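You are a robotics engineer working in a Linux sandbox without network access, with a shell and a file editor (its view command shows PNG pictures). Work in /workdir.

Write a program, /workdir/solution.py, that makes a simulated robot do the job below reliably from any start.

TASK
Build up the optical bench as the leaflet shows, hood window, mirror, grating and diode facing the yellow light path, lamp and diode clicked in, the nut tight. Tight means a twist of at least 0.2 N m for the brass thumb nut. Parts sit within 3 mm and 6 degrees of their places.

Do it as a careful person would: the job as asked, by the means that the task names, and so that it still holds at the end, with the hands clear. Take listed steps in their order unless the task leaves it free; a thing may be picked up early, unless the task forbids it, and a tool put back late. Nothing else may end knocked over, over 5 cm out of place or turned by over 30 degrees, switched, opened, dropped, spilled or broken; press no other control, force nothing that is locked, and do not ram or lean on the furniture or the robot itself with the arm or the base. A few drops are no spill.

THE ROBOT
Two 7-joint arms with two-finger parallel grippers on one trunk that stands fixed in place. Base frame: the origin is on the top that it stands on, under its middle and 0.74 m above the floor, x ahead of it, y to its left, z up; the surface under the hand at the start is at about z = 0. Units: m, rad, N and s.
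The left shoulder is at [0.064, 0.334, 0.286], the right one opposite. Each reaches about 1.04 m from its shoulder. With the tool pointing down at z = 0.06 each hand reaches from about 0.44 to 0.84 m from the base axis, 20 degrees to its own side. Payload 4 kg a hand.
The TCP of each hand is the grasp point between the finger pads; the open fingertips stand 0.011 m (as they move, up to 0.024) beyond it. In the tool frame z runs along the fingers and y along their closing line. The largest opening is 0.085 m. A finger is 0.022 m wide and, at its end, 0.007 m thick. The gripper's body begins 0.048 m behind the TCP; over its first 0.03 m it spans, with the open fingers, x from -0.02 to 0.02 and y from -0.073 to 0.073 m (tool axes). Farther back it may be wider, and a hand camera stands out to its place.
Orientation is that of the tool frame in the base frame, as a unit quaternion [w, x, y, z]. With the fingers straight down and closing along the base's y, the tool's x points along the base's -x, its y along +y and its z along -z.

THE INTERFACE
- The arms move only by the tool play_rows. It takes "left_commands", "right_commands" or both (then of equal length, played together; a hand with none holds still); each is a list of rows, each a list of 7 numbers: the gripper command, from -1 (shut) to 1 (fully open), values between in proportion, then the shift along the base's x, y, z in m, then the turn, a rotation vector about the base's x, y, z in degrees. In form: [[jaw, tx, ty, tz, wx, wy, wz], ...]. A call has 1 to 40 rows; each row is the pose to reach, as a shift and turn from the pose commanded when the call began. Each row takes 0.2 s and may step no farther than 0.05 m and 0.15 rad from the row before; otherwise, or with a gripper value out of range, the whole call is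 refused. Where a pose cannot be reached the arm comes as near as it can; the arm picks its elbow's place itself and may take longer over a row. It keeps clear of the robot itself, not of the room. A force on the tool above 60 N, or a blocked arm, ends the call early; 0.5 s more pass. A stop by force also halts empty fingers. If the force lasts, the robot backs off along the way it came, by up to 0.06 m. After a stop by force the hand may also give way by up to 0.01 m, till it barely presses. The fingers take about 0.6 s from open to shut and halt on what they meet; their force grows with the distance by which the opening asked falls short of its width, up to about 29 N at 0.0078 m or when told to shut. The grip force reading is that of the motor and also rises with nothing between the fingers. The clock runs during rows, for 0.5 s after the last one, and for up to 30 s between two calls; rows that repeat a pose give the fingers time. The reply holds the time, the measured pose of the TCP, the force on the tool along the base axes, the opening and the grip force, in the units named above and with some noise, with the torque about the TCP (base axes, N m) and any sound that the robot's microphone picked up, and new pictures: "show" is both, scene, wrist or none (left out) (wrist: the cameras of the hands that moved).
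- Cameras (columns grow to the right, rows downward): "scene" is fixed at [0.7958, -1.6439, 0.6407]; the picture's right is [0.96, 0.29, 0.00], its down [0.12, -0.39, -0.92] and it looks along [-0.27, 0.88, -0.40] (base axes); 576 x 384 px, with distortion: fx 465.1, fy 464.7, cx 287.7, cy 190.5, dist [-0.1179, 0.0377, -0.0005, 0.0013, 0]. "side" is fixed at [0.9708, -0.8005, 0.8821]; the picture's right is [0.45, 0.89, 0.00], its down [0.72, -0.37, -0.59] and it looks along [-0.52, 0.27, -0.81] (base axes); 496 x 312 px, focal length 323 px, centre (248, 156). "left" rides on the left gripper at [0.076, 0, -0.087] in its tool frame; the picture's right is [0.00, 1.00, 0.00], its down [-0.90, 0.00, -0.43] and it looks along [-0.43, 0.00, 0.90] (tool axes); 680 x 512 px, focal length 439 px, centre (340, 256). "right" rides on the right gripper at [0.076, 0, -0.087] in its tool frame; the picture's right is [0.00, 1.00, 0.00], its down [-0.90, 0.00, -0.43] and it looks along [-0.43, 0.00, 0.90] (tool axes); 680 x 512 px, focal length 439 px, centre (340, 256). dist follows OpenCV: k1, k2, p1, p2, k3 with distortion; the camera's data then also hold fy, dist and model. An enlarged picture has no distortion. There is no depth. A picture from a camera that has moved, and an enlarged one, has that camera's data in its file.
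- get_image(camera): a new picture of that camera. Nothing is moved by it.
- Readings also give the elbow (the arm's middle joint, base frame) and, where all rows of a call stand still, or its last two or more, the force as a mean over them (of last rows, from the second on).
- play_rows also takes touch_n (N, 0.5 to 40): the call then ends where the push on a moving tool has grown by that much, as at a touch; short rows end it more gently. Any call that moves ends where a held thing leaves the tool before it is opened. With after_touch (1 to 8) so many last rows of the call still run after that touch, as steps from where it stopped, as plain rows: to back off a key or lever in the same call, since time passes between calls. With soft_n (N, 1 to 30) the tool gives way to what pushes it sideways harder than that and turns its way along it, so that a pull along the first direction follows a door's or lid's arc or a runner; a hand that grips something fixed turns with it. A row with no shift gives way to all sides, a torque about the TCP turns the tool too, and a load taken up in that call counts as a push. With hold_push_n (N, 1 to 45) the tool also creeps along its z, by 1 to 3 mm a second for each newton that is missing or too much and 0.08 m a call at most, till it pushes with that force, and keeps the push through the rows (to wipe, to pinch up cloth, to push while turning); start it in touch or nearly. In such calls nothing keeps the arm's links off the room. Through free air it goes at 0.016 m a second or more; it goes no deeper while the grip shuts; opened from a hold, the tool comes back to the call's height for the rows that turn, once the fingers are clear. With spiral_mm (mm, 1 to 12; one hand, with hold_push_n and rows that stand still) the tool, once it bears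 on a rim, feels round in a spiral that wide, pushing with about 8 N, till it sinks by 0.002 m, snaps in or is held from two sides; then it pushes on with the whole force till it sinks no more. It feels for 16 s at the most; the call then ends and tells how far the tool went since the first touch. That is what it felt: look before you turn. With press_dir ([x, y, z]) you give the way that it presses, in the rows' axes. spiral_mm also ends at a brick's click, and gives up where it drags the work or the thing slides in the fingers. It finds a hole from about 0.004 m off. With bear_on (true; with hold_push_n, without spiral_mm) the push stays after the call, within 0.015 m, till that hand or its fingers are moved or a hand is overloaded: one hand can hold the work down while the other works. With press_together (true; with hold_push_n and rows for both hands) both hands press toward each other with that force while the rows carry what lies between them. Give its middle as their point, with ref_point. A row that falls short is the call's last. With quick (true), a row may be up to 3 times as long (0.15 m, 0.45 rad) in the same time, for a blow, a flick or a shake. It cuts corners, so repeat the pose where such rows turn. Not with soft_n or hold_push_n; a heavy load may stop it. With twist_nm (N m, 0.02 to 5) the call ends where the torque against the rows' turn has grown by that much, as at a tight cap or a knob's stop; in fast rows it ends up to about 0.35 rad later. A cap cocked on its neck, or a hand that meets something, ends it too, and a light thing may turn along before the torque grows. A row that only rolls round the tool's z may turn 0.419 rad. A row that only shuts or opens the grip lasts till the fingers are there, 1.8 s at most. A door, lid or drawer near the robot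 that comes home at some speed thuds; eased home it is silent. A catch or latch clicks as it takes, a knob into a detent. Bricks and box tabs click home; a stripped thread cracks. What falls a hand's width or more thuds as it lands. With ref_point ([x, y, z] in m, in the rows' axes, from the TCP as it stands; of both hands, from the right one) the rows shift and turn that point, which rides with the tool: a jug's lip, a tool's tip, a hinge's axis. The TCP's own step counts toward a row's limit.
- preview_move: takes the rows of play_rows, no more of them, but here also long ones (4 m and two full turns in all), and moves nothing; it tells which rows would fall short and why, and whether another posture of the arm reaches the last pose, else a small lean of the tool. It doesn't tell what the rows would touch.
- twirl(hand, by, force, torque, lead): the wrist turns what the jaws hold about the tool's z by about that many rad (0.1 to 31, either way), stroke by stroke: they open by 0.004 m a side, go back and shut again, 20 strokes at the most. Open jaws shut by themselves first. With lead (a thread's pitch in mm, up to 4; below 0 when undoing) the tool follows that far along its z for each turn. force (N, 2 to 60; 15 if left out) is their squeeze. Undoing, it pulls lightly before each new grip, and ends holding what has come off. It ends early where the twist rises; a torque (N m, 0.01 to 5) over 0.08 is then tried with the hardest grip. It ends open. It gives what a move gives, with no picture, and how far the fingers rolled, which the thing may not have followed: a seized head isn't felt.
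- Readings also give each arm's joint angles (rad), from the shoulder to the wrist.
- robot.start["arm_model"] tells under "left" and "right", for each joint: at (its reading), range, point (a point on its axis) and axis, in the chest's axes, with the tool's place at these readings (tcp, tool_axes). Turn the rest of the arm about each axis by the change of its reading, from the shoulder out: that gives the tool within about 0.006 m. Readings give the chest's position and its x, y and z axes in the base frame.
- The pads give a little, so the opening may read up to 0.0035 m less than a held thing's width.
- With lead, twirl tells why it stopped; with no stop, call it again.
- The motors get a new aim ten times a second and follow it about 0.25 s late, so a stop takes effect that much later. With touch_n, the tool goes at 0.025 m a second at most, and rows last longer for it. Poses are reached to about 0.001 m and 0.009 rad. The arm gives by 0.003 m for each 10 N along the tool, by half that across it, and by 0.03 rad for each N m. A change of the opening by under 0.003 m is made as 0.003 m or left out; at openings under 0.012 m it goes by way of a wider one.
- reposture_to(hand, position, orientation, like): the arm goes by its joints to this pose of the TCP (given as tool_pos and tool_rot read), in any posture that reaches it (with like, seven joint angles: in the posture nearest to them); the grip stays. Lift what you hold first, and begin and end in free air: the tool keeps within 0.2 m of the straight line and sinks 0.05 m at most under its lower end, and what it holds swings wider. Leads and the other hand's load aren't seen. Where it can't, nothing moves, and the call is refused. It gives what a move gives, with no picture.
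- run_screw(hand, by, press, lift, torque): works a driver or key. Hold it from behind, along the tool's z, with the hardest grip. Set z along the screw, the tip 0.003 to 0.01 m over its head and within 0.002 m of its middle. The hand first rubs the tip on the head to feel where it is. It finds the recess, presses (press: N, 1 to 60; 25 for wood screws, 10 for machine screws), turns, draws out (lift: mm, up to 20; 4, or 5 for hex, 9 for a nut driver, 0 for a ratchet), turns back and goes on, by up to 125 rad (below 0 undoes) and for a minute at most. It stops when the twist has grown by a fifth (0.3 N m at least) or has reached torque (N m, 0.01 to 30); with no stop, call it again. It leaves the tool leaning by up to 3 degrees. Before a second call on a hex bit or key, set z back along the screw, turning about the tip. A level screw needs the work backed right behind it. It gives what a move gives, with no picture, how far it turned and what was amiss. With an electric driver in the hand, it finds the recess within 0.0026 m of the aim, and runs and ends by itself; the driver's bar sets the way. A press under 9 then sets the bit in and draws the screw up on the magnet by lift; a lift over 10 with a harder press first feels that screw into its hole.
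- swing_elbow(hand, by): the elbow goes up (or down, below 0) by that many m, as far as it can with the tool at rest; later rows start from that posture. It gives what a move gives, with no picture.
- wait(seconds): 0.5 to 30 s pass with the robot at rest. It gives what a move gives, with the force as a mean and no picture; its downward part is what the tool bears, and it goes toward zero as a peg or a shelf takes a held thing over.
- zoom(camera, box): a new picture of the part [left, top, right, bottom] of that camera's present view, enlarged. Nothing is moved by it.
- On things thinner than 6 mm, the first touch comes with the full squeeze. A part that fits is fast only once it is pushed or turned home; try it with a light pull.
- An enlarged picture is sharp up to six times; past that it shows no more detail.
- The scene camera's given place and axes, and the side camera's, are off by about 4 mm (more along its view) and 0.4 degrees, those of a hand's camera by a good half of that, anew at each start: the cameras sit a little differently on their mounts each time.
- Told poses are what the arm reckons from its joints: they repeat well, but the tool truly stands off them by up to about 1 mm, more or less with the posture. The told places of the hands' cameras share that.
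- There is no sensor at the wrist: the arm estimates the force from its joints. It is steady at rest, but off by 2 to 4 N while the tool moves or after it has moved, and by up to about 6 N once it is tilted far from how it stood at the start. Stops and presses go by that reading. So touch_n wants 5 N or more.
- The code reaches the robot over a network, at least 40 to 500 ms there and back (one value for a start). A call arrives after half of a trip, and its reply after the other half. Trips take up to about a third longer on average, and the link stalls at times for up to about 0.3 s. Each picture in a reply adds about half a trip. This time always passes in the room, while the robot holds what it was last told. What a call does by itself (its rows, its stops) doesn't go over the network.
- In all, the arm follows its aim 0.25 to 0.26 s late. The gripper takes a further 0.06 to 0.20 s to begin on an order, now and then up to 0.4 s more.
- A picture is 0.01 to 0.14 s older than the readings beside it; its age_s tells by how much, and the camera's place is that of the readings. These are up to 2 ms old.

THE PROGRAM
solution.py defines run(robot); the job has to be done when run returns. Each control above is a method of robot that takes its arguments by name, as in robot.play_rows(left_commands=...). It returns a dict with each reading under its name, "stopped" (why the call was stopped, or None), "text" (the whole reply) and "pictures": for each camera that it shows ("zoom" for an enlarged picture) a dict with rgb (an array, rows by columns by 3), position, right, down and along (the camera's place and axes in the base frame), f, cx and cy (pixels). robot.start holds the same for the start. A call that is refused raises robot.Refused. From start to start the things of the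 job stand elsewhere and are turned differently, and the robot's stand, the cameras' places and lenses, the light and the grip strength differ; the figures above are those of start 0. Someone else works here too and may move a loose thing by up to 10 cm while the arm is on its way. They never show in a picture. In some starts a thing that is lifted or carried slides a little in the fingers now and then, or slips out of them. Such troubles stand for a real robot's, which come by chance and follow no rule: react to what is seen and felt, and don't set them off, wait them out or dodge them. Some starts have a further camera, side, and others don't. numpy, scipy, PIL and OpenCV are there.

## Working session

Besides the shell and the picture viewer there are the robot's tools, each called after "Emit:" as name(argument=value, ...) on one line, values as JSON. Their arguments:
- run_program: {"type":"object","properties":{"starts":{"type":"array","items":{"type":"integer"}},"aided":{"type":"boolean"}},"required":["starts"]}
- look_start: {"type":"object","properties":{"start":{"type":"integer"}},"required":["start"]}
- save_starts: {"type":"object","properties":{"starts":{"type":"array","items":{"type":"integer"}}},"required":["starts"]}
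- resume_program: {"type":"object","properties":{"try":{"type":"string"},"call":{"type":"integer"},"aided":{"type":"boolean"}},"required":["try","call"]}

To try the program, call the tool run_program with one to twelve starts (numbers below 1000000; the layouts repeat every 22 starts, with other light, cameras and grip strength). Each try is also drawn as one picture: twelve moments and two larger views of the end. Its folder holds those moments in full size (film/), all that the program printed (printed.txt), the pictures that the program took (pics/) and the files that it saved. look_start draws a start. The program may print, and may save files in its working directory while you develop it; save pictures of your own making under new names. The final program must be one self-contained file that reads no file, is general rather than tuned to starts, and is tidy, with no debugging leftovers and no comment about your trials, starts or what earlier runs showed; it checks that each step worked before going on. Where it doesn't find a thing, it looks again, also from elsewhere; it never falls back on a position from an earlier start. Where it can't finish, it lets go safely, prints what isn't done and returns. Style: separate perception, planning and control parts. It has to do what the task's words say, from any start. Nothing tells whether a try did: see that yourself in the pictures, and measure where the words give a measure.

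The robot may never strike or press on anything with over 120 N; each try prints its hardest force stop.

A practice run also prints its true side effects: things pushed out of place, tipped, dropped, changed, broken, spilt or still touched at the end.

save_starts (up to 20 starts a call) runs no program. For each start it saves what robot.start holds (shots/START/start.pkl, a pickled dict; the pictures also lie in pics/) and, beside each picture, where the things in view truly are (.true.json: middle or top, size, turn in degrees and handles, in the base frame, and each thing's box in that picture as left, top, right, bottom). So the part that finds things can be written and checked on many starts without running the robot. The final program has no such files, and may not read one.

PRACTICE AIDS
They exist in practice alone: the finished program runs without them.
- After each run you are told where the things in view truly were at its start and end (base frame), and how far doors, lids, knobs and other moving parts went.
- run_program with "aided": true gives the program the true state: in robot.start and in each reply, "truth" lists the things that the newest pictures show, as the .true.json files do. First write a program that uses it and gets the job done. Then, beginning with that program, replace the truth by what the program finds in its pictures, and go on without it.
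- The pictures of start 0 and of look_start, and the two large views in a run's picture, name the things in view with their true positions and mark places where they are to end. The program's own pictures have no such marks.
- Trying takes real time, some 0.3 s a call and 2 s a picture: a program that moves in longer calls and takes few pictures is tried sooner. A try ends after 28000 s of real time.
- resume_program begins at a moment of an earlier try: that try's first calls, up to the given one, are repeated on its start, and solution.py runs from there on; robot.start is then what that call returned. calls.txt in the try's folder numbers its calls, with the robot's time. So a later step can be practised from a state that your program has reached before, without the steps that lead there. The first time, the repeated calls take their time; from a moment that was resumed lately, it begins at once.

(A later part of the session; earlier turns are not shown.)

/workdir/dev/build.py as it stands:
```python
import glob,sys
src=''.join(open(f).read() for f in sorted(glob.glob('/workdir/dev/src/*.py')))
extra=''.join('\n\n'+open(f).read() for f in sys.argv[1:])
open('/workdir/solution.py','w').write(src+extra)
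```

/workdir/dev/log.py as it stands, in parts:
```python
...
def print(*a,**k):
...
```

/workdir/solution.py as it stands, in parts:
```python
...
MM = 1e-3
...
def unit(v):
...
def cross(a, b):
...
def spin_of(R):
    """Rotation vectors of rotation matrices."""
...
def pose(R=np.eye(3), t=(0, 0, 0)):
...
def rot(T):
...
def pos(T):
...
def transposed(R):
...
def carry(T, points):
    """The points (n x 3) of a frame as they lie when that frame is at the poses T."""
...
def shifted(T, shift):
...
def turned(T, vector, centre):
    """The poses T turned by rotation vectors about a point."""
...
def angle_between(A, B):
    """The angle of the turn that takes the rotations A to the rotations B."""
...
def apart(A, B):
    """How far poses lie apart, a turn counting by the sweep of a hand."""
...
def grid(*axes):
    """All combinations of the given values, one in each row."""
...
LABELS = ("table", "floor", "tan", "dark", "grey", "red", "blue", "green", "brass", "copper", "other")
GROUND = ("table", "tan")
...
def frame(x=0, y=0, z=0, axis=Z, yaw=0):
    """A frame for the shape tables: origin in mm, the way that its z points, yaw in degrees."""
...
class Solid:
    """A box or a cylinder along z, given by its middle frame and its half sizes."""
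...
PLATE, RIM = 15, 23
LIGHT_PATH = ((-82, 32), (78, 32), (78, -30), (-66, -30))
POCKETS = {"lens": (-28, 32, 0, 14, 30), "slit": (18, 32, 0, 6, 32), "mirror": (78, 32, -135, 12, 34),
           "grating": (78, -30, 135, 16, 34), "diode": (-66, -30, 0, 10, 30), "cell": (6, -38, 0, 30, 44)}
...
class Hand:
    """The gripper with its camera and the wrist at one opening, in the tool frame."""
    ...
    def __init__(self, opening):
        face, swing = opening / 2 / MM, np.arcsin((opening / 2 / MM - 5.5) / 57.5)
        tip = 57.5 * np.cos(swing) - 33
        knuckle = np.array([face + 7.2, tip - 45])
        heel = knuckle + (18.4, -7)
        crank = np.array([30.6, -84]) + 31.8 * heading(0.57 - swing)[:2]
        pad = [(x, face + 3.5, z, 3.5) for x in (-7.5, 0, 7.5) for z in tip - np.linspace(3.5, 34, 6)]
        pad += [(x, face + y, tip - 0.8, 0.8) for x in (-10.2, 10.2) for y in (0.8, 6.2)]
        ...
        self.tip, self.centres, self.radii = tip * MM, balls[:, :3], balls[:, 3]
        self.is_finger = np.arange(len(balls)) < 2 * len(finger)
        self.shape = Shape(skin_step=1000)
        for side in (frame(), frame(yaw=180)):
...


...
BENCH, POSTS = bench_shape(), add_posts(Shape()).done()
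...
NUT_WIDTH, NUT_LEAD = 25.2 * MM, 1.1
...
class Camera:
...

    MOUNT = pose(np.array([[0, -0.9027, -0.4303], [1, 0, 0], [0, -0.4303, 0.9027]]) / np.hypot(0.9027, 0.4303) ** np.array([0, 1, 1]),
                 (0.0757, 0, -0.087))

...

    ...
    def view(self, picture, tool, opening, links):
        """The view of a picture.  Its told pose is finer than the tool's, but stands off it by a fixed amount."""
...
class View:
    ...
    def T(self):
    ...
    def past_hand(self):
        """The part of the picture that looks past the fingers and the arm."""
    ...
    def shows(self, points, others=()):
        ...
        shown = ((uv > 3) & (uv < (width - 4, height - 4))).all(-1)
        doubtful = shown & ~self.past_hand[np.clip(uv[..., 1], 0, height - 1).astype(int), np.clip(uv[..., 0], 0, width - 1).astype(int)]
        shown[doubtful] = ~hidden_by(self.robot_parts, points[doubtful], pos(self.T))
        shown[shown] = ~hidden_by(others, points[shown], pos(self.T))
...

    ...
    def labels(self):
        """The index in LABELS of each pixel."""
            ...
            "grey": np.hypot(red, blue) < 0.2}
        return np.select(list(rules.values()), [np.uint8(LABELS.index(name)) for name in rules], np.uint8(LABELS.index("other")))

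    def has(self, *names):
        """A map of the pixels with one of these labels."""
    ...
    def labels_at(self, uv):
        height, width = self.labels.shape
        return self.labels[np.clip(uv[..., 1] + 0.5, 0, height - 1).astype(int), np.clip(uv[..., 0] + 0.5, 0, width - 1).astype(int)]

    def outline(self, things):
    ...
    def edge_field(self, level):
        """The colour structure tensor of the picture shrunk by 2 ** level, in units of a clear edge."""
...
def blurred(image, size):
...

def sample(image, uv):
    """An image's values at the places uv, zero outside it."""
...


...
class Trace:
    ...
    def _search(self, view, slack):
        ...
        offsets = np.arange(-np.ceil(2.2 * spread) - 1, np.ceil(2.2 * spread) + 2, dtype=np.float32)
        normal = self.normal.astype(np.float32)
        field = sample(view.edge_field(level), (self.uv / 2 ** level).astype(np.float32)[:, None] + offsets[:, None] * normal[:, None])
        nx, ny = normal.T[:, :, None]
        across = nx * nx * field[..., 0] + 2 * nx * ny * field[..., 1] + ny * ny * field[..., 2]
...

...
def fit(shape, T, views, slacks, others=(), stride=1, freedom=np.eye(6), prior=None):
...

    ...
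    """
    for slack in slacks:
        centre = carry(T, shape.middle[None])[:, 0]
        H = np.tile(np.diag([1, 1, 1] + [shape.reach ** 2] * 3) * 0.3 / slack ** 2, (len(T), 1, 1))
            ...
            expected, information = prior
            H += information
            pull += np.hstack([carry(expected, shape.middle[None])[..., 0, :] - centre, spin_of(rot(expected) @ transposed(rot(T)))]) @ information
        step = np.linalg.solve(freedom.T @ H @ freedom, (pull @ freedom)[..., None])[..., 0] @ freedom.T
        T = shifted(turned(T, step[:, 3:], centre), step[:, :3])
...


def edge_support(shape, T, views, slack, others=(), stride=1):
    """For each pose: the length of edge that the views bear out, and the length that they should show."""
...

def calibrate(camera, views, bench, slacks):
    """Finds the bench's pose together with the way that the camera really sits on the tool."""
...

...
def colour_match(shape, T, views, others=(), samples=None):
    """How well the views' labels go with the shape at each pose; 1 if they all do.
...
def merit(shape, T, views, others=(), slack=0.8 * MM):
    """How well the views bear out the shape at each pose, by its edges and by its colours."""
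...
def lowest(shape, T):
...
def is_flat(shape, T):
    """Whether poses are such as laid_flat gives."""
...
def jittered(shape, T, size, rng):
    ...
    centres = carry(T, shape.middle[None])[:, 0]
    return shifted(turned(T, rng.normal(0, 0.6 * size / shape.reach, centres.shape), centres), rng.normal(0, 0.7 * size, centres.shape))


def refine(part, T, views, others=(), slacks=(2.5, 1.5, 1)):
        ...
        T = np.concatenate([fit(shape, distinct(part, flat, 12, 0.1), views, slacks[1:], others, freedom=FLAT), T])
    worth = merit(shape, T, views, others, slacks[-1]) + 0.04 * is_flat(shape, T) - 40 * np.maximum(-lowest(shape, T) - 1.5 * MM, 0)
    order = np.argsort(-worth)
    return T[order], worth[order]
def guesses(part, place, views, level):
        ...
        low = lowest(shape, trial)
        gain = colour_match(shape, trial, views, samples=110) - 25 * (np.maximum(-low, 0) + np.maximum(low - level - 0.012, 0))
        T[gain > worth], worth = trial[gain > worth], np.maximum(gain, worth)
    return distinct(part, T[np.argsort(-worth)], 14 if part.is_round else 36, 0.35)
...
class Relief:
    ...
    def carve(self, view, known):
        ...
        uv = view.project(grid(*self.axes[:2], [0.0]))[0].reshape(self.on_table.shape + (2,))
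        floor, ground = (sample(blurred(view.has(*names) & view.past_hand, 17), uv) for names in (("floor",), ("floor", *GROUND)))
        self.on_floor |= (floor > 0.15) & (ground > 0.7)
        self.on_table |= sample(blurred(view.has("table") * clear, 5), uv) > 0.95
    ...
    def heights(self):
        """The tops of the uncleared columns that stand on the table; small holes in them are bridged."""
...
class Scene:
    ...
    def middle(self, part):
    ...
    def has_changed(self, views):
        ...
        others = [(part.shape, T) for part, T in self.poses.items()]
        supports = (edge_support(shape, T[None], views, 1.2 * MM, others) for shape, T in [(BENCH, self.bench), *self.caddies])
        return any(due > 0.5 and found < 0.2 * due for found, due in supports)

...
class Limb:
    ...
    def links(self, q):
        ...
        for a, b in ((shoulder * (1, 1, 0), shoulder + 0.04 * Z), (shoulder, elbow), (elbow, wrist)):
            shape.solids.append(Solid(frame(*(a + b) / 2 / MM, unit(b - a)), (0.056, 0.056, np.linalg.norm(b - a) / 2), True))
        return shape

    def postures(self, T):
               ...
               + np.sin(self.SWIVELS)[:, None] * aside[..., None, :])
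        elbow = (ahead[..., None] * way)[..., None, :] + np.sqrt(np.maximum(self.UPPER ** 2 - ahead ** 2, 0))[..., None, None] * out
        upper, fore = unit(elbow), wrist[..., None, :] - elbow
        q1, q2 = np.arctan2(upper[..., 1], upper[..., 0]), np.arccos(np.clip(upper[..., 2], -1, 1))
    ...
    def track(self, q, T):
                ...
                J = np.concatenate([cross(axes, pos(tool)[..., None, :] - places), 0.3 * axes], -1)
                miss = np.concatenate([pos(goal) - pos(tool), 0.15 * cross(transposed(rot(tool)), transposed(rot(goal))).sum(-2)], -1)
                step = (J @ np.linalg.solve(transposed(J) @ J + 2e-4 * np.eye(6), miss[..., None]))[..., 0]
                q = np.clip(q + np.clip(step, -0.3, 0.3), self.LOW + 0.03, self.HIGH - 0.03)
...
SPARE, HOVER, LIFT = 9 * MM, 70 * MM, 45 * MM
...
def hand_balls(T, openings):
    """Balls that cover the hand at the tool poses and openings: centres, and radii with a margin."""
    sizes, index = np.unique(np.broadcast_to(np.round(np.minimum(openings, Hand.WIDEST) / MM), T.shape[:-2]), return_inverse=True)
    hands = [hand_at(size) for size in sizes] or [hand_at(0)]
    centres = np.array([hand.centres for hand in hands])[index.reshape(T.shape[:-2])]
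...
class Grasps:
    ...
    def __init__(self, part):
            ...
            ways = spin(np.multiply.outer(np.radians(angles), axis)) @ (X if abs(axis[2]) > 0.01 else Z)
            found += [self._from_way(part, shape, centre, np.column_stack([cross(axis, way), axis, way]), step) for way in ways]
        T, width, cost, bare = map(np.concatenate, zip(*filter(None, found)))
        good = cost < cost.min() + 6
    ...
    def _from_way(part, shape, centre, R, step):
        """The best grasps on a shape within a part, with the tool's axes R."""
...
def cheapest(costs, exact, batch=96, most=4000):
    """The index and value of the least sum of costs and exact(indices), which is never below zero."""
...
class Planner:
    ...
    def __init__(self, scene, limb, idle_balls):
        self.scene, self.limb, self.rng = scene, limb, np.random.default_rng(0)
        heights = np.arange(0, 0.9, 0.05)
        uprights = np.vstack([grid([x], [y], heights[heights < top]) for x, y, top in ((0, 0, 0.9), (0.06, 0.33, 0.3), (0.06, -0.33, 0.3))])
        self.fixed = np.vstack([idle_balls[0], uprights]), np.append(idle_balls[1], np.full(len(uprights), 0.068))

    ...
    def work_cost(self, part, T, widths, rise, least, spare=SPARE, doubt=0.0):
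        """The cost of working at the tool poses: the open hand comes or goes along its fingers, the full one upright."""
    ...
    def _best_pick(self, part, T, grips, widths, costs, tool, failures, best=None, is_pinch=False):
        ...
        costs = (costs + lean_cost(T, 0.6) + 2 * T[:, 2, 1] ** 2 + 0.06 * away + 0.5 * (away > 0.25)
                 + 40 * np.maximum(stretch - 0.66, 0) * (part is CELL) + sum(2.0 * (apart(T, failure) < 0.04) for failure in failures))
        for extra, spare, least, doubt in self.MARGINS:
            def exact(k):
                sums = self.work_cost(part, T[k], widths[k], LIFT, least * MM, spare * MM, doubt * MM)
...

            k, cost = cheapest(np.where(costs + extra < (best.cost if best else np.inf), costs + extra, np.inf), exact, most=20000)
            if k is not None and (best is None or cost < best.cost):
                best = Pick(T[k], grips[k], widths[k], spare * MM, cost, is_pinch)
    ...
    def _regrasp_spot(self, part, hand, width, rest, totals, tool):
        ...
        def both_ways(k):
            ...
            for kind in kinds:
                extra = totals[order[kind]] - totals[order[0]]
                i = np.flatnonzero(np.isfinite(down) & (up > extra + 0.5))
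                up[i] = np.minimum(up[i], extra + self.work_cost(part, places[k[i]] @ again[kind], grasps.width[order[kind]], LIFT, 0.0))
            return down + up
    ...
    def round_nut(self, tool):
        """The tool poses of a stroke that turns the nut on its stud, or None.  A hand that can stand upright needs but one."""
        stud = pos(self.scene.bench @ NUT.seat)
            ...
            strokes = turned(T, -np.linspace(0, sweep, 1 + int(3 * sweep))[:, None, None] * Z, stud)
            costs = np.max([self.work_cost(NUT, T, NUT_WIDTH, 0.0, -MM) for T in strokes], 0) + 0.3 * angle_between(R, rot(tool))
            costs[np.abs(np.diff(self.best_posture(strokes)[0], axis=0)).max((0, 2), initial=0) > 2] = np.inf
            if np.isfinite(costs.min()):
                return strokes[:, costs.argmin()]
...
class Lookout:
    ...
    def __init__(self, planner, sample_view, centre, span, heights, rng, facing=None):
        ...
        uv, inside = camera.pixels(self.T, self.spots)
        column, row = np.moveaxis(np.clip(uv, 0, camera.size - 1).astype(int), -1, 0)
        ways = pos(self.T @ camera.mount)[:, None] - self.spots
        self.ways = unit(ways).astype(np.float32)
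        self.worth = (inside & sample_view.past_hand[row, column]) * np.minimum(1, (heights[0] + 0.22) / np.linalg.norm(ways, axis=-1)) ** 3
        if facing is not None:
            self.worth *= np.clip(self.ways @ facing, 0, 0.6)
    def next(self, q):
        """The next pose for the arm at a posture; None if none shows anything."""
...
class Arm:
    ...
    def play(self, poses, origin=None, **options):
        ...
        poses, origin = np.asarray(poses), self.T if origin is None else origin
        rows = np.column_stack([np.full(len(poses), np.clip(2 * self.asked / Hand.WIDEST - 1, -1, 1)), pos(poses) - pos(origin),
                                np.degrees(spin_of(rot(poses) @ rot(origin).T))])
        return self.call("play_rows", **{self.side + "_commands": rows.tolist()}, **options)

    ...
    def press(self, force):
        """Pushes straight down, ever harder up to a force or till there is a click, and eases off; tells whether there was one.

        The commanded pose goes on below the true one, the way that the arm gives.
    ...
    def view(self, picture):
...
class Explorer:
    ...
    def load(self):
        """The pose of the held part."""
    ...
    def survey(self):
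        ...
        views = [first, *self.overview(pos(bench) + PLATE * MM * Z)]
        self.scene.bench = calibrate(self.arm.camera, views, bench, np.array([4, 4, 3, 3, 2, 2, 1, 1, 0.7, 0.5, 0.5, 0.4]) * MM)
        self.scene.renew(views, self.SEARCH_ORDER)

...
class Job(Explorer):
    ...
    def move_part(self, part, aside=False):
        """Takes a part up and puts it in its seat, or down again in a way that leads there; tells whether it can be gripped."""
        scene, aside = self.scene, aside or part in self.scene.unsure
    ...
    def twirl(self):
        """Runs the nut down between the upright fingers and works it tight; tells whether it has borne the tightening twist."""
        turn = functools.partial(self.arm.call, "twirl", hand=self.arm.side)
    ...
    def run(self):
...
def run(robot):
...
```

```bash
cd /workdir && cp -r dev/src dev/src_021 && python3 - <<'EOF'
import glob
files={f:open(f).read() for f in glob.glob('dev/src/*.py')}
def rep(old,new):
    hit=[f for f,s in files.items() if old in s]
    assert len(hit)==1 and files[hit[0]].count(old)==1,(old,hit)
    files[hit[0]]=files[hit[0]].replace(old,new)
rep('''    MOUNT = pose(np.array([[0, -0.9027, -0.4303], [1, 0, 0], [0, -0.4303, 0.9027]]) / np.hypot(0.9027, 0.4303) ** np.array([0, 1, 1]),
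                 (0.0757, 0, -0.087))''','''    MOUNT = pose(unit([[0, -0.9027, -0.4303], [1, 0, 0], [0, -0.4303, 0.9027]]), (0.0757, 0, -0.087))''')
rep('''        doubtful = shown & ~self.past_hand[np.clip(uv[..., 1], 0, height - 1).astype(int), np.clip(uv[..., 0], 0, width - 1).astype(int)]
''','''        doubtful = shown & ~pixel_at(self.past_hand, uv)
''')
rep('''        return np.select(list(rules.values()), [np.uint8(LABELS.index(name)) for name in rules], np.uint8(LABELS.index("other")))
''','''        *codes, other = (np.uint8(LABELS.index(name)) for name in (*rules, "other"))
        return np.select(list(rules.values()), codes, other)
''')
rep('''        height, width = self.labels.shape
        return self.labels[np.clip(uv[..., 1] + 0.5, 0, height - 1).astype(int), np.clip(uv[..., 0] + 0.5, 0, width - 1).astype(int)]
''','''        return pixel_at(self.labels, uv + 0.5)
''')
rep('''def sample(image, uv):''','''def pixel_at(image, uv):
    """An image's values in the pixels that hold the places uv, or in the nearest ones."""
    height, width = image.shape
    return image[np.clip(uv[..., 1], 0, height - 1).astype(int), np.clip(uv[..., 0], 0, width - 1).astype(int)]


def sample(image, uv):''')
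rep('''        normal = self.normal.astype(np.float32)
        field = sample(view.edge_field(level), (self.uv / 2 ** level).astype(np.float32)[:, None] + offsets[:, None] * normal[:, None])
''','''        uv, normal = (self.uv / 2 ** level).astype(np.float32), self.normal.astype(np.float32)
        field = sample(view.edge_field(level), uv[:, None] + offsets[:, None] * normal[:, None])
''')
rep('''            H += information
            pull += np.hstack([carry(expected, shape.middle[None])[..., 0, :] - centre, spin_of(rot(expected) @ transposed(rot(T)))]) @ information
''','''            shift = carry(expected, shape.middle[None])[..., 0, :] - centre
            H += information
            pull += np.hstack([shift, spin_of(rot(expected) @ transposed(rot(T)))]) @ information
''')
rep('''    return shifted(turned(T, rng.normal(0, 0.6 * size / shape.reach, centres.shape), centres), rng.normal(0, 0.7 * size, centres.shape))
''','''    turns, shifts = (rng.normal(0, spread, centres.shape) for spread in (0.6 * size / shape.reach, 0.7 * size))
    return shifted(turned(T, turns, centres), shifts)
''')
rep('''    worth = merit(shape, T, views, others, slacks[-1]) + 0.04 * is_flat(shape, T) - 40 * np.maximum(-lowest(shape, T) - 1.5 * MM, 0)
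''','''    sunk = np.maximum(-lowest(shape, T) - 1.5 * MM, 0)
    worth = merit(shape, T, views, others, slacks[-1]) + 0.04 * is_flat(shape, T) - 40 * sunk
''')
rep('''        gain = colour_match(shape, trial, views, samples=110) - 25 * (np.maximum(-low, 0) + np.maximum(low - level - 0.012, 0))
''','''        astray = np.maximum(-low, 0) + np.maximum(low - level - 0.012, 0)
        gain = colour_match(shape, trial, views, samples=110) - 25 * astray
''')
rep('''        floor, ground = (sample(blurred(view.has(*names) & view.past_hand, 17), uv) for names in (("floor",), ("floor", *GROUND)))
''','''        floor, ground = (sample(blurred(view.has("floor", *names) & view.past_hand, 17), uv) for names in ((), GROUND))
''')
rep('''        supports = (edge_support(shape, T[None], views, 1.2 * MM, others) for shape, T in [(BENCH, self.bench), *self.caddies])
''','''        plates = [(BENCH, self.bench), *self.caddies]
        supports = (edge_support(shape, T[None], views, 1.2 * MM, others) for shape, T in plates)
''')
rep('''            shape.solids.append(Solid(frame(*(a + b) / 2 / MM, unit(b - a)), (0.056, 0.056, np.linalg.norm(b - a) / 2), True))
''','''            half = 0.056, 0.056, np.linalg.norm(b - a) / 2
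            shape.solids.append(Solid(frame(*(a + b) / 2 / MM, unit(b - a)), half, True))
''')
rep('''        elbow = (ahead[..., None] * way)[..., None, :] + np.sqrt(np.maximum(self.UPPER ** 2 - ahead ** 2, 0))[..., None, None] * out
''','''        radius = np.sqrt(np.maximum(self.UPPER ** 2 - ahead ** 2, 0))
        elbow = (ahead[..., None] * way)[..., None, :] + radius[..., None, None] * out
''')
rep('''                miss = np.concatenate([pos(goal) - pos(tool), 0.15 * cross(transposed(rot(tool)), transposed(rot(goal))).sum(-2)], -1)
''','''                turn = cross(transposed(rot(tool)), transposed(rot(goal))).sum(-2) / 2
                miss = np.concatenate([pos(goal) - pos(tool), 0.3 * turn], -1)
''')
rep('''    sizes, index = np.unique(np.broadcast_to(np.round(np.minimum(openings, Hand.WIDEST) / MM), T.shape[:-2]), return_inverse=True)
''','''    millimetres = np.broadcast_to(np.round(np.minimum(openings, Hand.WIDEST) / MM), T.shape[:-2])
    sizes, index = np.unique(millimetres, return_inverse=True)
''')
rep('''            found += [self._from_way(part, shape, centre, np.column_stack([cross(axis, way), axis, way]), step) for way in ways]
''','''            for way in ways:
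                found.append(self._from_way(part, shape, centre, np.column_stack([cross(axis, way), axis, way]), step))
''')
rep('''        heights = np.arange(0, 0.9, 0.05)
        uprights = np.vstack([grid([x], [y], heights[heights < top]) for x, y, top in ((0, 0, 0.9), (0.06, 0.33, 0.3), (0.06, -0.33, 0.3))])
''','''        heights, columns = np.arange(0, 0.9, 0.05), ((0, 0, 0.9), (0.06, 0.33, 0.3), (0.06, -0.33, 0.3))
        uprights = np.vstack([grid([x], [y], heights[heights < top]) for x, y, top in columns])
''')
rep('''                 + 40 * np.maximum(stretch - 0.66, 0) * (part is CELL) + sum(2.0 * (apart(T, failure) < 0.04) for failure in failures))
''','''                 + 40 * np.maximum(stretch - 0.66, 0) * (part is CELL)
                 + sum(2.0 * (apart(T, failure) < 0.04) for failure in failures))
''')
rep('''            k, cost = cheapest(np.where(costs + extra < (best.cost if best else np.inf), costs + extra, np.inf), exact, most=20000)
''','''            is_hopeful = costs + extra < (best.cost if best else np.inf)
            k, cost = cheapest(np.where(is_hopeful, costs + extra, np.inf), exact, most=20000)
''')
rep('''                extra = totals[order[kind]] - totals[order[0]]
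''','''                extra, next_width = totals[order[kind]] - totals[order[0]], grasps.width[order[kind]]
''')
rep('''again[kind], grasps.width[order[kind]], LIFT, 0.0))''','''again[kind], next_width, LIFT, 0.0))''')
rep('''"""The tool poses of a stroke that turns the nut on its stud, or None.  A hand that can stand upright needs but one."""''',
    '''"""The tool poses of a stroke that turns the nut on its stud, or None.  An upright hand needs only one pose."""''')
rep('''            costs = np.max([self.work_cost(NUT, T, NUT_WIDTH, 0.0, -MM) for T in strokes], 0) + 0.3 * angle_between(R, rot(tool))
''','''            costs = np.max([self.work_cost(NUT, T, NUT_WIDTH, 0.0, -MM) for T in strokes], 0)
            costs += 0.3 * angle_between(R, rot(tool))
''')
rep('''        self.worth = (inside & sample_view.past_hand[row, column]) * np.minimum(1, (heights[0] + 0.22) / np.linalg.norm(ways, axis=-1)) ** 3
''','''        nearness = np.minimum(1, (heights[0] + 0.22) / np.linalg.norm(ways, axis=-1))
        self.worth = (inside & pixel_at(sample_view.past_hand, uv)) * nearness ** 3
''')
rep('''        column, row = np.moveaxis(np.clip(uv, 0, camera.size - 1).astype(int), -1, 0)
''','')
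rep('''        rows = np.column_stack([np.full(len(poses), np.clip(2 * self.asked / Hand.WIDEST - 1, -1, 1)), pos(poses) - pos(origin),
                                np.degrees(spin_of(rot(poses) @ rot(origin).T))])
''','''        jaws = np.full(len(poses), np.clip(2 * self.asked / Hand.WIDEST - 1, -1, 1))
        rows = np.column_stack([jaws, pos(poses) - pos(origin), np.degrees(spin_of(rot(poses) @ rot(origin).T))])
''')
rep('''"""Pushes straight down, ever harder up to a force or till there is a click, and eases off; tells whether there was one.
''','''"""Pushes straight down ever harder, up to a force or a click, and eases off; tells whether it has clicked.
''')
rep('''        self.scene.bench = calibrate(self.arm.camera, views, bench, np.array([4, 4, 3, 3, 2, 2, 1, 1, 0.7, 0.5, 0.5, 0.4]) * MM)
''','''        self.scene.bench = calibrate(self.arm.camera, views, bench)
''')
rep('''def calibrate(camera, views, bench, slacks):''','''def calibrate(camera, views, bench):''')
rep('''    for slack in slacks:
        state =''','''    for slack in np.array([4, 4, 3, 3, 2, 2, 1, 1, 0.7, 0.5, 0.5, 0.4]) * MM:
        state =''')
rep('''"""Takes a part up and puts it in its seat, or down again in a way that leads there; tells whether it can be gripped."""''',
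    '''"""Takes a part to its seat, or sets it down in a way that leads there; tells whether it can be gripped."""''')
rep('''"""Runs the nut down between the upright fingers and works it tight; tells whether it has borne the tightening twist."""''',
    '''"""Runs the nut down between the upright fingers; tells whether it has borne the tightening twist."""''')
rep('''        self.is_finger = np.arange(len(balls)) < 2 * len(finger)
''','')
rep('''LIGHT_PATH = ((-82, 32), (78, 32), (78, -30), (-66, -30))
POCKETS''','''# The leaflet's places in the bench's frame: x, y, the yaw that faces the light path, and the sizes of the foot.
POCKETS''')
for f,s in files.items(): open(f,'w').write(s)
EOF
python3 dev/build.py; awk 'length>125' solution.py | wc -l;  awk 'length>120' solution.py | wc -l; cat dev/replay.py | head -40; grep -n "is_finger\|LIGHT_PATH" dev/*.py /tmp/t6.py /tmp/t10.py | head
```

```text
0
33
# usage: exec, then job=replay(run_dir,upto,main)
exec(open('/workdir/dev/lib.py').read()); exec(open('/workdir/dev/log.py').read())
def replay(run,upto,body=lambda job:job.run(),keep=False):
    global _LOG
    os.makedirs('/tmp/rp',exist_ok=True); os.chdir('/tmp/rp'); _LOG=open('log.txt','w')
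    job=Job(Recorder(None,f'/workdir/runs/{run}/record.pkl',upto))
    try: body(job)
    except Ended as e: _print('ended:',e)
    return job
def tile(imgs,cols,width,out='/tmp/a.png'):
    h=int(width*imgs[0].shape[0]/imgs[0].shape[1])
    ims=[cv2.resize(np.ascontiguousarray(i),(width,h),interpolation=cv2.INTER_AREA) for i in imgs]
    while len(ims)%cols: ims.append(np.zeros_like(ims[0]))
    cv2.imwrite(out,np.vstack([np.hstack(ims[i:i+cols]) for i in range(0,len(ims),cols)]))
```

```bash
cd /workdir && cat > /tmp/regress.py <<'EOF'
import sys,pickle,time,numpy as np,cv2
exec(open('/workdir/solution.py').read())
def recs(path):
    with open(path,'rb') as f:
        while True:
            try: yield pickle.load(f)
            except EOFError: return
def unpack(r):
    if r.get('pictures'): r['pictures']={k:{**p,'rgb':cv2.imdecode(p['rgb'],1)} for k,p in r['pictures'].items()}
    return r
class End(BaseException): pass
class Fake:
    class Refused(Exception): pass
    def __init__(s,run):
        s.it=recs(f'/workdir/runs/{run}/record.pkl'); s.start=unpack(next(s.it)[2]); s.n=0; s.worst=0
    def __getattr__(s,name):
        def call(**kw):
            s.n+=1; n,k,r=next(s.it)
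            if n!=name or set(k)!=set(kw): raise End(f'{s.n}: {name} {list(kw)} vs {n} {list(k)}')
            for a in k:
                if not isinstance(k[a],str):
                    if np.shape(k[a])!=np.shape(kw[a]): raise End(f'{s.n} shape {a}')
                    d=np.abs(np.array(k[a],float)-np.array(kw[a],float)).max(); s.worst=max(s.worst,d)
                    if d>1e-3: raise End(f'{s.n} {name} {a} {d}')
            if isinstance(r,str): raise s.Refused(r)
            return unpack(r)
        return call
f=Fake(sys.argv[1]); t=time.time()
try: run(f)
except End as e: print('diverged',e)
print(f.n,f.worst,time.time()-t)
EOF
OMP_NUM_THREADS=1 python3 /tmp/regress.py 021_start42 & OMP_NUM_THREADS=1 python3 /tmp/regress.py 021_start49; wait
```

```text
Trying again: the hood has left the hand.
Trying again: stopped (right hand): the held thing left the tool; the commanded pose is now the measured one.
diverged 423: twirl ['hand', 'by', 'force', 'torque'] vs twirl ['hand', 'by', 'torque']
423 0 141.42056155204773
Trying again: stopped (right hand): the held thing left the tool; the commanded pose is now the measured one.
Trying again: stopped (right hand): the held thing left the tool; the commanded pose is now the measured one.
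diverged 437: twirl ['hand', 'by', 'force', 'torque'] vs twirl ['hand', 'by', 'torque']
437 0 151.85982012748718
```

```bash
cd /workdir && python3 dev/build.py dev/log.py; df -h /workdir | tail -1; du -sh runs
```

```text
/dev/vda        252G  7.0G   75G   9% /
5.4G	runs
```

Emit:
run_program(starts=[68,69,73,52,57,81,60,53])

```text
start 68: the program ran to its end; ended at 1797 s after 499 calls; force stops 0; side effects: none; picture: runs/025_start68/film.png
truly, at the start (base frame, m): optical bench middle [0.492, -0.586, 0.031], turned 62.0 degrees; red lens holder middle [0.327, -0.469, 0.028], turned -92.0 degrees; brass slit plate middle [0.406, -0.423, 0.028], turned 51.0 degrees; blue mirror holder middle [0.74, -0.675, 0.02], turned -107.0 degrees; green grating holder middle [0.651, -0.681, 0.024], turned 47.0 degrees; flow cell middle [0.821, -0.798, 0.022], turned -158.0 degrees; lamp hood middle [0.198, -0.316, 0.021], turned -36.0 degrees; diode board middle [0.615, -0.774, 0.011], turned -151.0 degrees; deuterium lamp middle [0.417, -0.369, 0.013], turned -147.0 degrees; brass thumb nut middle [0.757, -0.851, 0.011], turned -10.0 degrees; scrap tray middle [0.465, -0.214, 0.011], turned -45.0 degrees; pump leaflet middle [0.493, 0.139, 0.133], turned -45.0 degrees; lamp caddy middle [0.351, -0.42, 0.009], turned -39.0 degrees; wash housing middle [0.267, 0.1, 0.015], turned -45.0 degrees; optics leaflet middle [0.734, -0.405, 0.133], turned -37.0 degrees; steel head block middle [0.231, 0.064, 0.023], turned -45.0 degrees
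truly, at the end (base frame, m): optical bench middle [0.489, -0.585, 0.031], turned 60.0 degrees; red lens holder middle [0.447, -0.593, 0.035], turned 60.0 degrees; brass slit plate middle [0.47, -0.553, 0.035], turned -120.0 degrees; blue mirror holder middle [0.5, -0.502, 0.035], turned -75.0 degrees; green grating holder middle [0.552, -0.532, 0.035], turned -165.0 degrees; flow cell middle [0.521, -0.595, 0.032], turned 60.0 degrees; lamp hood middle [0.423, -0.639, 0.048], turned 60.0 degrees; diode board middle [0.484, -0.655, 0.037], turned 60.0 degrees; deuterium lamp middle [0.421, -0.64, 0.044], turned 45.0 degrees; brass thumb nut middle [0.535, -0.604, 0.056], turned 178.0 degrees; mirror caddy middle [0.711, -0.765, 0.009], turned -45.0 degrees
Trying again: stopped (right hand): the held thing left the tool; the commanded pose is now the measured one.
Trying again: stopped (right hand): the held thing left the tool; the commanded pose is now the measured one.
Trying again: the cell is not where it was.
Trying again: the nut is not tight yet.
The bench is built up.
sim 1797s real 3590s cpu 169s 348MB

start 69: the program ran to its end; ended at 988 s after 337 calls; force stops 0; side effects: none; picture: runs/025_start69/film.png
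truly, at the start (base frame, m): optical bench middle [0.455, -0.546, 0.031], turned -40.0 degrees; red lens holder middle [0.385, -0.337, 0.02], turned 27.0 degrees; brass slit plate middle [0.321, -0.373, 0.028], turned 31.0 degrees; blue mirror holder middle [0.636, -0.571, 0.02], turned 133.0 degrees; green grating holder middle [0.639, -0.713, 0.028], turned -133.0 degrees; flow cell middle [0.689, -0.678, 0.025], turned -47.0 degrees; lamp hood middle [0.292, -0.27, 0.041], turned -51.0 degrees; diode board middle [0.537, -0.724, 0.006], turned -172.0 degrees; deuterium lamp middle [0.339, -0.309, 0.016], turned 38.0 degrees; brass thumb nut middle [0.786, -0.688, 0.008], turned -153.0 degrees; scrap tray middle [0.395, -0.143, 0.011], turned -45.0 degrees; mirror caddy middle [0.658, -0.696, 0.009], turned -47.0 degrees; pump leaflet middle [0.422, 0.21, 0.133], turned -45.0 degrees; optics leaflet middle [0.652, -0.35, 0.133], turned -49.0 degrees; lamp caddy middle [0.27, -0.351, 0.009], turned -59.0 degrees
truly, at the end (base frame, m): optical bench middle [0.454, -0.546, 0.031], turned -40.0 degrees; red lens holder middle [0.453, -0.504, 0.035], turned -40.0 degrees; brass slit plate middle [0.488, -0.534, 0.035], turned -40.0 degrees; blue mirror holder middle [0.532, -0.572, 0.035], turned -175.0 degrees; green grating holder middle [0.494, -0.618, 0.035], turned 95.0 degrees; flow cell middle [0.437, -0.576, 0.032], turned -40.0 degrees; lamp hood middle [0.414, -0.471, 0.048], turned -40.0 degrees; diode board middle [0.386, -0.528, 0.037], turned -40.0 degrees; deuterium lamp middle [0.412, -0.469, 0.044], turned -28.0 degrees; brass thumb nut middle [0.426, -0.588, 0.056], turned -163.0 degrees; optics leaflet middle [0.652, -0.35, 0.133], turned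 -49.0 degrees; lamp caddy middle [0.27, -0.351, 0.009], turned -59.0 degrees
The bench is built up.
sim 988s real 2123s cpu 142s 370MB

start 73: the program ran to its end; ended at 1307 s after 504 calls; force stops 0; side effects: none; picture: runs/025_start73/film.png
truly, at the start (base frame, m): optical bench middle [0.477, -0.624, 0.031], turned -49.0 degrees; red lens holder middle [0.246, -0.36, 0.007], turned -160.0 degrees; brass slit plate middle [0.397, -0.451, 0.028], turned 45.0 degrees; blue mirror holder middle [0.597, -0.736, 0.02], turned -162.0 degrees; green grating holder middle [0.67, -0.672, 0.02], turned -51.0 degrees; flow cell middle [0.824, -0.792, 0.017], turned 2.0 degrees; lamp hood middle [0.371, -0.289, 0.021], turned -44.0 degrees; diode board middle [0.691, -0.845, 0.016], turned -124.0 degrees; deuterium lamp middle [0.412, -0.422, 0.021], turned 133.0 degrees; brass thumb nut middle [0.725, -0.767, 0.012], turned -3.0 degrees; pump leaflet middle [0.493, 0.139, 0.133], turned -45.0 degrees; scrap tray middle [0.465, -0.214, 0.011], turned -45.0 degrees; wash housing middle [0.267, 0.1, 0.015], turned -45.0 degrees; steel head block middle [0.231, 0.064, 0.023], turned -45.0 degrees; optics leaflet middle [0.737, -0.393, 0.133], turned -44.0 degrees; lamp caddy middle [0.343, -0.442, 0.009], turned -45.0 degrees
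truly, at the end (base frame, m): optical bench middle [0.476, -0.624, 0.031], turned -49.0 degrees; red lens holder middle [0.482, -0.583, 0.035], turned 130.0 degrees; brass slit plate middle [0.512, -0.617, 0.035], turned 129.0 degrees; blue mirror holder middle [0.55, -0.662, 0.035], turned 176.0 degrees; green grating holder middle [0.504, -0.701, 0.035], turned 86.0 degrees; flow cell middle [0.455, -0.65, 0.032], turned -49.0 degrees; lamp hood middle [0.449, -0.544, 0.048], turned -49.0 degrees; diode board middle [0.412, -0.595, 0.037], turned -50.0 degrees; deuterium lamp middle [0.447, -0.541, 0.044], turned 134.0 degrees; brass thumb nut middle [0.442, -0.661, 0.056], turned 1.0 degrees; optics leaflet middle [0.737, -0.393, 0.133], turned -44.0 degrees; lamp caddy middle [0.343, -0.442, 0.009], turned -45.0 degrees
Trying again: stopped (right hand): the held thing left the tool; the commanded pose is now the measured one.
Trying again: the lamp is not where it was.
Trying again: the lamp has left the hand.
Trying again: the slit has left the hand.
Trying again: the grating has left the hand.
The bench is built up.
sim 1307s real 2523s cpu 164s 351MB

start 52: the program ran to its end; ended at 1087 s after 394 calls; force stops 0; side effects: none; picture: runs/025_start52/film.png
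truly, at the start (base frame, m): optical bench middle [0.484, -0.515, 0.031], turned -51.0 degrees; red lens holder middle [0.182, -0.342, 0.02], turned -80.0 degrees; brass slit plate middle [0.372, -0.317, 0.028], turned 38.0 degrees; blue mirror holder middle [0.705, -0.761, 0.01], turned 132.0 degrees; green grating holder middle [0.583, -0.665, 0.028], turned -138.0 degrees; flow cell middle [0.674, -0.664, 0.025], turned -48.0 degrees; lamp hood middle [0.3, -0.232, 0.041], turned -13.0 degrees; diode board middle [0.641, -0.582, 0.012], turned 38.0 degrees; deuterium lamp middle [0.265, -0.441, 0.013], turned 44.0 degrees; brass thumb nut middle [0.686, -0.792, 0.008], turned 60.0 degrees; optics leaflet middle [0.642, -0.348, 0.133], turned -45.0 degrees; mirror caddy middle [0.643, -0.681, 0.009], turned -48.0 degrees; scrap tray middle [0.395, -0.143, 0.011], turned -45.0 degrees; pump leaflet middle [0.422, 0.21, 0.133], turned -45.0 degrees; lamp caddy middle [0.319, -0.301, 0.009], turned -52.0 degrees
truly, at the end (base frame, m): optical bench middle [0.484, -0.515, 0.031], turned -51.0 degrees; red lens holder middle [0.491, -0.473, 0.035], turned 128.0 degrees; brass slit plate middle [0.52, -0.509, 0.035], turned -51.0 degrees; blue mirror holder middle [0.557, -0.556, 0.035], turned 174.0 degrees; green grating holder middle [0.51, -0.593, 0.035], turned 84.0 degrees; flow cell middle [0.462, -0.541, 0.032], turned -52.0 degrees; lamp hood middle [0.46, -0.434, 0.048], turned -51.0 degrees; diode board middle [0.421, -0.484, 0.037], turned -51.0 degrees; deuterium lamp middle [0.458, -0.431, 0.044], turned -33.0 degrees; brass thumb nut middle [0.449, -0.551, 0.056], turned 80.0 degrees; optics leaflet middle [0.642, -0.348, 0.133], turned -45.0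 degrees; lamp caddy middle [0.319, -0.301, 0.009], turned -52.0 degrees
Trying again: the lens has left the hand.
Trying again: stopped (right hand): the held thing left the tool; the commanded pose is now the measured one.
The bench is built up.
sim 1087s real 2204s cpu 161s 357MB

start 57: the program ran to its end; ended at 1134 s after 474 calls; force stops 0; side effects: none; picture: runs/025_start57/film.png
truly, at the start (base frame, m): optical bench middle [0.464, 0.534, 0.031], turned 53.0 degrees; red lens holder middle [0.581, 0.744, 0.02], turned 149.0 degrees; brass slit plate middle [0.674, 0.617, 0.028], turned -40.0 degrees; blue mirror holder middle [0.404, 0.341, 0.028], turned -154.0 degrees; green grating holder middle [0.291, 0.225, 0.02], turned 79.0 degrees; flow cell middle [0.345, 0.321, 0.025], turned -137.0 degrees; lamp hood middle [0.768, 0.809, 0.021], turned 136.0 degrees; diode board middle [0.169, 0.361, 0.006], turned -2.0 degrees; deuterium lamp middle [0.651, 0.684, 0.02], turned 26.0 degrees; brass thumb nut middle [0.247, 0.41, 0.008], turned 62.0 degrees; manifold tank middle [0.276, -0.026, 0.056], turned -135.0 degrees; manifold lid middle [0.409, 0.143, 0.028], turned 135.0 degrees; tube rack middle [0.214, 0.069, 0.038], turned -135.0 degrees; manifold leaflet middle [0.429, -0.217, 0.133], turned -135.0 degrees; mirror caddy middle [0.328, 0.351, 0.009], turned -137.0 degrees; parts block middle [0.101, -0.165, 0.016], turned -135.0 degrees
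truly, at the end (base frame, m): optical bench middle [0.464, 0.534, 0.031], turned 53.0 degrees; red lens holder middle [0.422, 0.53, 0.035], turned 53.0 degrees; brass slit plate middle [0.449, 0.568, 0.035], turned -126.0 degrees; blue mirror holder middle [0.486, 0.614, 0.035], turned -82.0 degrees; green grating holder middle [0.533, 0.578, 0.035], turned -172.0 degrees; flow cell middle [0.495, 0.519, 0.032], turned 53.0 degrees; lamp hood middle [0.391, 0.49, 0.048], turned 52.0 degrees; diode board middle [0.45, 0.465, 0.037], turned 55.0 degrees; deuterium lamp middle [0.39, 0.487, 0.044], turned 91.0 degrees; brass thumb nut middle [0.508, 0.509, 0.056], turned 63.0 degrees; optics leaflet middle [0.675, 0.322, 0.133], turned -139.0 degrees; lamp caddy middle [0.679, 0.673, 0.009], turned -130.0 degrees; mirror caddy middle [0.326, 0.35, 0.009], turned -137.0 degrees
Trying again: the slit does not sit right.
Trying again: the grating does not sit right.
The bench is built up.
sim 1134s real 2565s cpu 138s 349MB

start 81: the program ran to its end; ended at 1314 s after 567 calls; force stops 0; side effects: none; picture: runs/025_start81/film.png
truly, at the start (base frame, m): optical bench middle [0.2, -0.391, 0.031], turned -83.0 degrees; red lens holder middle [0.229, -0.237, 0.028], turned 63.0 degrees; brass slit plate middle [0.204, -0.207, 0.028], turned -1.0 degrees; blue mirror holder middle [0.214, -0.591, 0.028], turned 174.0 degrees; green grating holder middle [0.185, -0.776, 0.01], turned -113.0 degrees; flow cell middle [0.212, -0.651, 0.025], turned -96.0 degrees; lamp hood middle [0.162, 0.012, 0.025], turned -77.0 degrees; diode board middle [0.081, -0.717, 0.006], turned 77.0 degrees; deuterium lamp middle [0.299, -0.212, 0.013],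 turned 155.0 degrees; brass thumb nut middle [0.158, -0.545, 0.011], turned 142.0 degrees; pump leaflet middle [0.647, 0.15, 0.133], turned -90.0 degrees; mirror caddy middle [0.178, -0.64, 0.009], turned -96.0 degrees; scrap tray middle [0.378, -0.08, 0.011], turned -90.0 degrees; tube rack middle [0.303, -0.9, 0.038], turned -90.0 degrees; manifold lid middle [0.388, -0.71, 0.028], turned 180.0 degrees; wash housing middle [0.46, 0.282, 0.015], turned -90.0 degrees
truly, at the end (base frame, m): optical bench middle [0.199, -0.391, 0.031], turned -83.0 degrees; red lens holder middle [0.228, -0.36, 0.035], turned -83.0 degrees; brass slit plate middle [0.233, -0.405, 0.035], turned -83.0 degrees; blue mirror holder middle [0.24, -0.464, 0.035], turned 142.0 degrees; green grating holder middle [0.18, -0.471, 0.035], turned 52.0 degrees; flow cell middle [0.167, -0.401, 0.032], turned -83.0 degrees; lamp hood middle [0.221, -0.309, 0.048], turned -81.0 degrees; diode board middle [0.162, -0.332, 0.037], turned -83.0 degrees; deuterium lamp middle [0.221, -0.306, 0.044], turned -52.0 degrees; brass thumb nut middle [0.151, -0.403, 0.056], turned 73.0 degrees; mirror caddy middle [0.178, -0.64, 0.009], turned -96.0 degrees; manifold lid middle [0.388, -0.71, 0.028], turned -180.0 degrees
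Trying again: the lamp is not where it was.
Trying again: the robot refused play_rows: row 1 steps farther than a row can; nothing moved.
Trying again: the hood does not sit right.
Trying again: stopped (right hand): the held thing left the tool; the commanded pose is now the measured one.
The bench is built up.
sim 1314s real 2570s cpu 151s 355MB

start 60: the program ran to its end; ended at 850 s after 302 calls; force stops 0; side effects: none; picture: runs/025_start60/film.png
truly, at the start (base frame, m): optical bench middle [0.431, 0.571, 0.031], turned 147.0 degrees; red lens holder middle [0.532, 0.671, 0.02], turned -135.0 degrees; brass slit plate middle [0.697, 0.637, 0.028], turned -21.0 degrees; blue mirror holder middle [0.285, 0.457, 0.02], turned 111.0 degrees; green grating holder middle [0.212, 0.384, 0.02], turned 42.0 degrees; flow cell middle [0.408, 0.339, 0.02], turned -134.0 degrees; lamp hood middle [0.642, 0.579, 0.033], turned -171.0 degrees; diode board middle [0.267, 0.244, 0.01], turned -134.0 degrees; deuterium lamp middle [0.615, 0.748, 0.016], turned 97.0 degrees; brass thumb nut middle [0.357, 0.298, 0.008], turned 129.0 degrees; manifold tank middle [0.276, -0.026, 0.056], turned -135.0 degrees; manifold lid middle [0.409, 0.143, 0.028], turned 135.0 degrees; manifold leaflet middle [0.429, -0.217, 0.133], turned -135.0 degrees; tube rack middle [0.214, 0.069, 0.038], turned -135.0 degrees; mirror caddy middle [0.295, 0.348, 0.009], turned -135.0 degrees; optics leaflet middle [0.647, 0.349, 0.133], turned -135.0 degrees
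truly, at the end (base frame, m): optical bench middle [0.431, 0.571, 0.031], turned 147.0 degrees; red lens holder middle [0.437, 0.529, 0.035], turned 147.0 degrees; brass slit plate middle [0.399, 0.554, 0.035], turned -34.0 degrees; blue mirror holder middle [0.35, 0.587, 0.035], turned 12.0 degrees; green grating holder middle [0.382, 0.637, 0.035], turned -78.0 degrees; flow cell middle [0.444, 0.603, 0.032], turned 147.0 degrees; lamp hood middle [0.48, 0.501, 0.048], turned 145.0 degrees; diode board middle [0.501, 0.562, 0.037], turned 147.0 degrees; deuterium lamp middle [0.483, 0.5, 0.044], turned 104.0 degrees; brass thumb nut middle [0.453, 0.617, 0.056], turned 93.0 degrees; optics leaflet middle [0.647, 0.349, 0.133], turned -135.0 degrees; lamp caddy middle [0.683, 0.69, 0.009], turned -111.0 degrees; scrap tray middle [0.847, 0.595, 0.011], turned -135.0 degrees
The bench is built up.
sim 850s real 1898s cpu 118s 352MB

start 53: the program ran to its end; ended at 2881 s after 1099 calls; force stops 0; side effects: none; picture: runs/025_start53/film.png
truly, at the start (base frame, m): optical bench middle [0.495, -0.647, 0.031], turned -122.0 degrees; red lens holder middle [0.383, -0.546, 0.02], turned -56.0 degrees; brass slit plate middle [0.421, -0.428, 0.028], turned 45.0 degrees; blue mirror holder middle [0.677, -0.69, 0.028], turned -5.0 degrees; green grating holder middle [0.596, -0.766, 0.02], turned -94.0 degrees; flow cell middle [0.742, -0.738, 0.025], turned -61.0 degrees; lamp hood middle [0.341, -0.329, 0.041], turned 180.0 degrees; diode board middle [0.765, -0.832, 0.01], turned -65.0 degrees; deuterium lamp middle [0.444, -0.351, 0.012], turned -4.0 degrees; brass thumb nut middle [0.676, -0.841, 0.011], turned -95.0 degrees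; pump leaflet middle [0.493, 0.139, 0.133], turned -45.0 degrees; steel head block middle [0.231, 0.064, 0.023], turned -45.0 degrees; wash housing middle [0.267, 0.1, 0.015], turned -45.0 degrees; clamp bar middle [0.197, 0.03, 0.013], turned -45.0 degrees; worn seal middle [0.175, -0.011, 0.013], turned -45.0 degrees; dark parts board middle [0.197, 0.069, 0.007], turned -45.0 degrees
truly, at the end (base frame, m): optical bench middle [0.495, -0.647, 0.031], turned -122.0 degrees; red lens holder middle [0.536, -0.641, 0.035], turned 58.0 degrees; brass slit plate middle [0.512, -0.679, 0.035], turned -123.0 degrees; blue mirror holder middle [0.479, -0.729, 0.035], turned 103.0 degrees; green grating holder middle [0.429, -0.697, 0.035], turned 13.0 degrees; flow cell middle [0.463, -0.635, 0.032], turned -124.0 degrees; lamp hood middle [0.564, -0.597, 0.048], turned -123.0 degrees; diode board middle [0.503, -0.577, 0.037], turned -122.0 degrees; deuterium lamp middle [0.565, -0.595, 0.044], turned 3.0 degrees; brass thumb nut middle [0.449, -0.626, 0.056], turned 8.0 degrees
Trying again: the lamp does not sit right.
Trying again: the fingers did not get hold of the lamp.
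Trying again: the fingers did not get hold of the lamp.
Trying again: the fingers did not get hold of the lamp.
Trying again: no grip on the lamp bears a close look.
Trying again: the fingers did not get hold of the lamp.
Trying again: the fingers did not get hold of the lamp.
Trying again: the fingers did not get hold of the lamp.
Trying again: no grip on the lamp bears a close look.
Trying again: the lamp is not where it was.
Trying again: the hood does not sit right.
Trying again: the lens is not where it should be.
Trying again: the lens does not sit right.
Trying again: the mirror does not sit right.
Trying again: there is no clear way for the arm.
Trying again: the diode is not in the hand as it should be.
Trying again: the diode is not where it should be.
Trying again: the fingers did not get hold of the diode.
Trying again: stopped (right hand): the held thing left the tool; the commanded pose is now the measured one.
Trying again: the diode is not in the hand as it should be.
Trying again: the diode does not go into its seat.
Trying again: the diode is not in the hand as it should be.
Trying again: the nut is not tight yet.
The bench is built up.
sim 2881s real 5426s cpu 291s 347MB
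```

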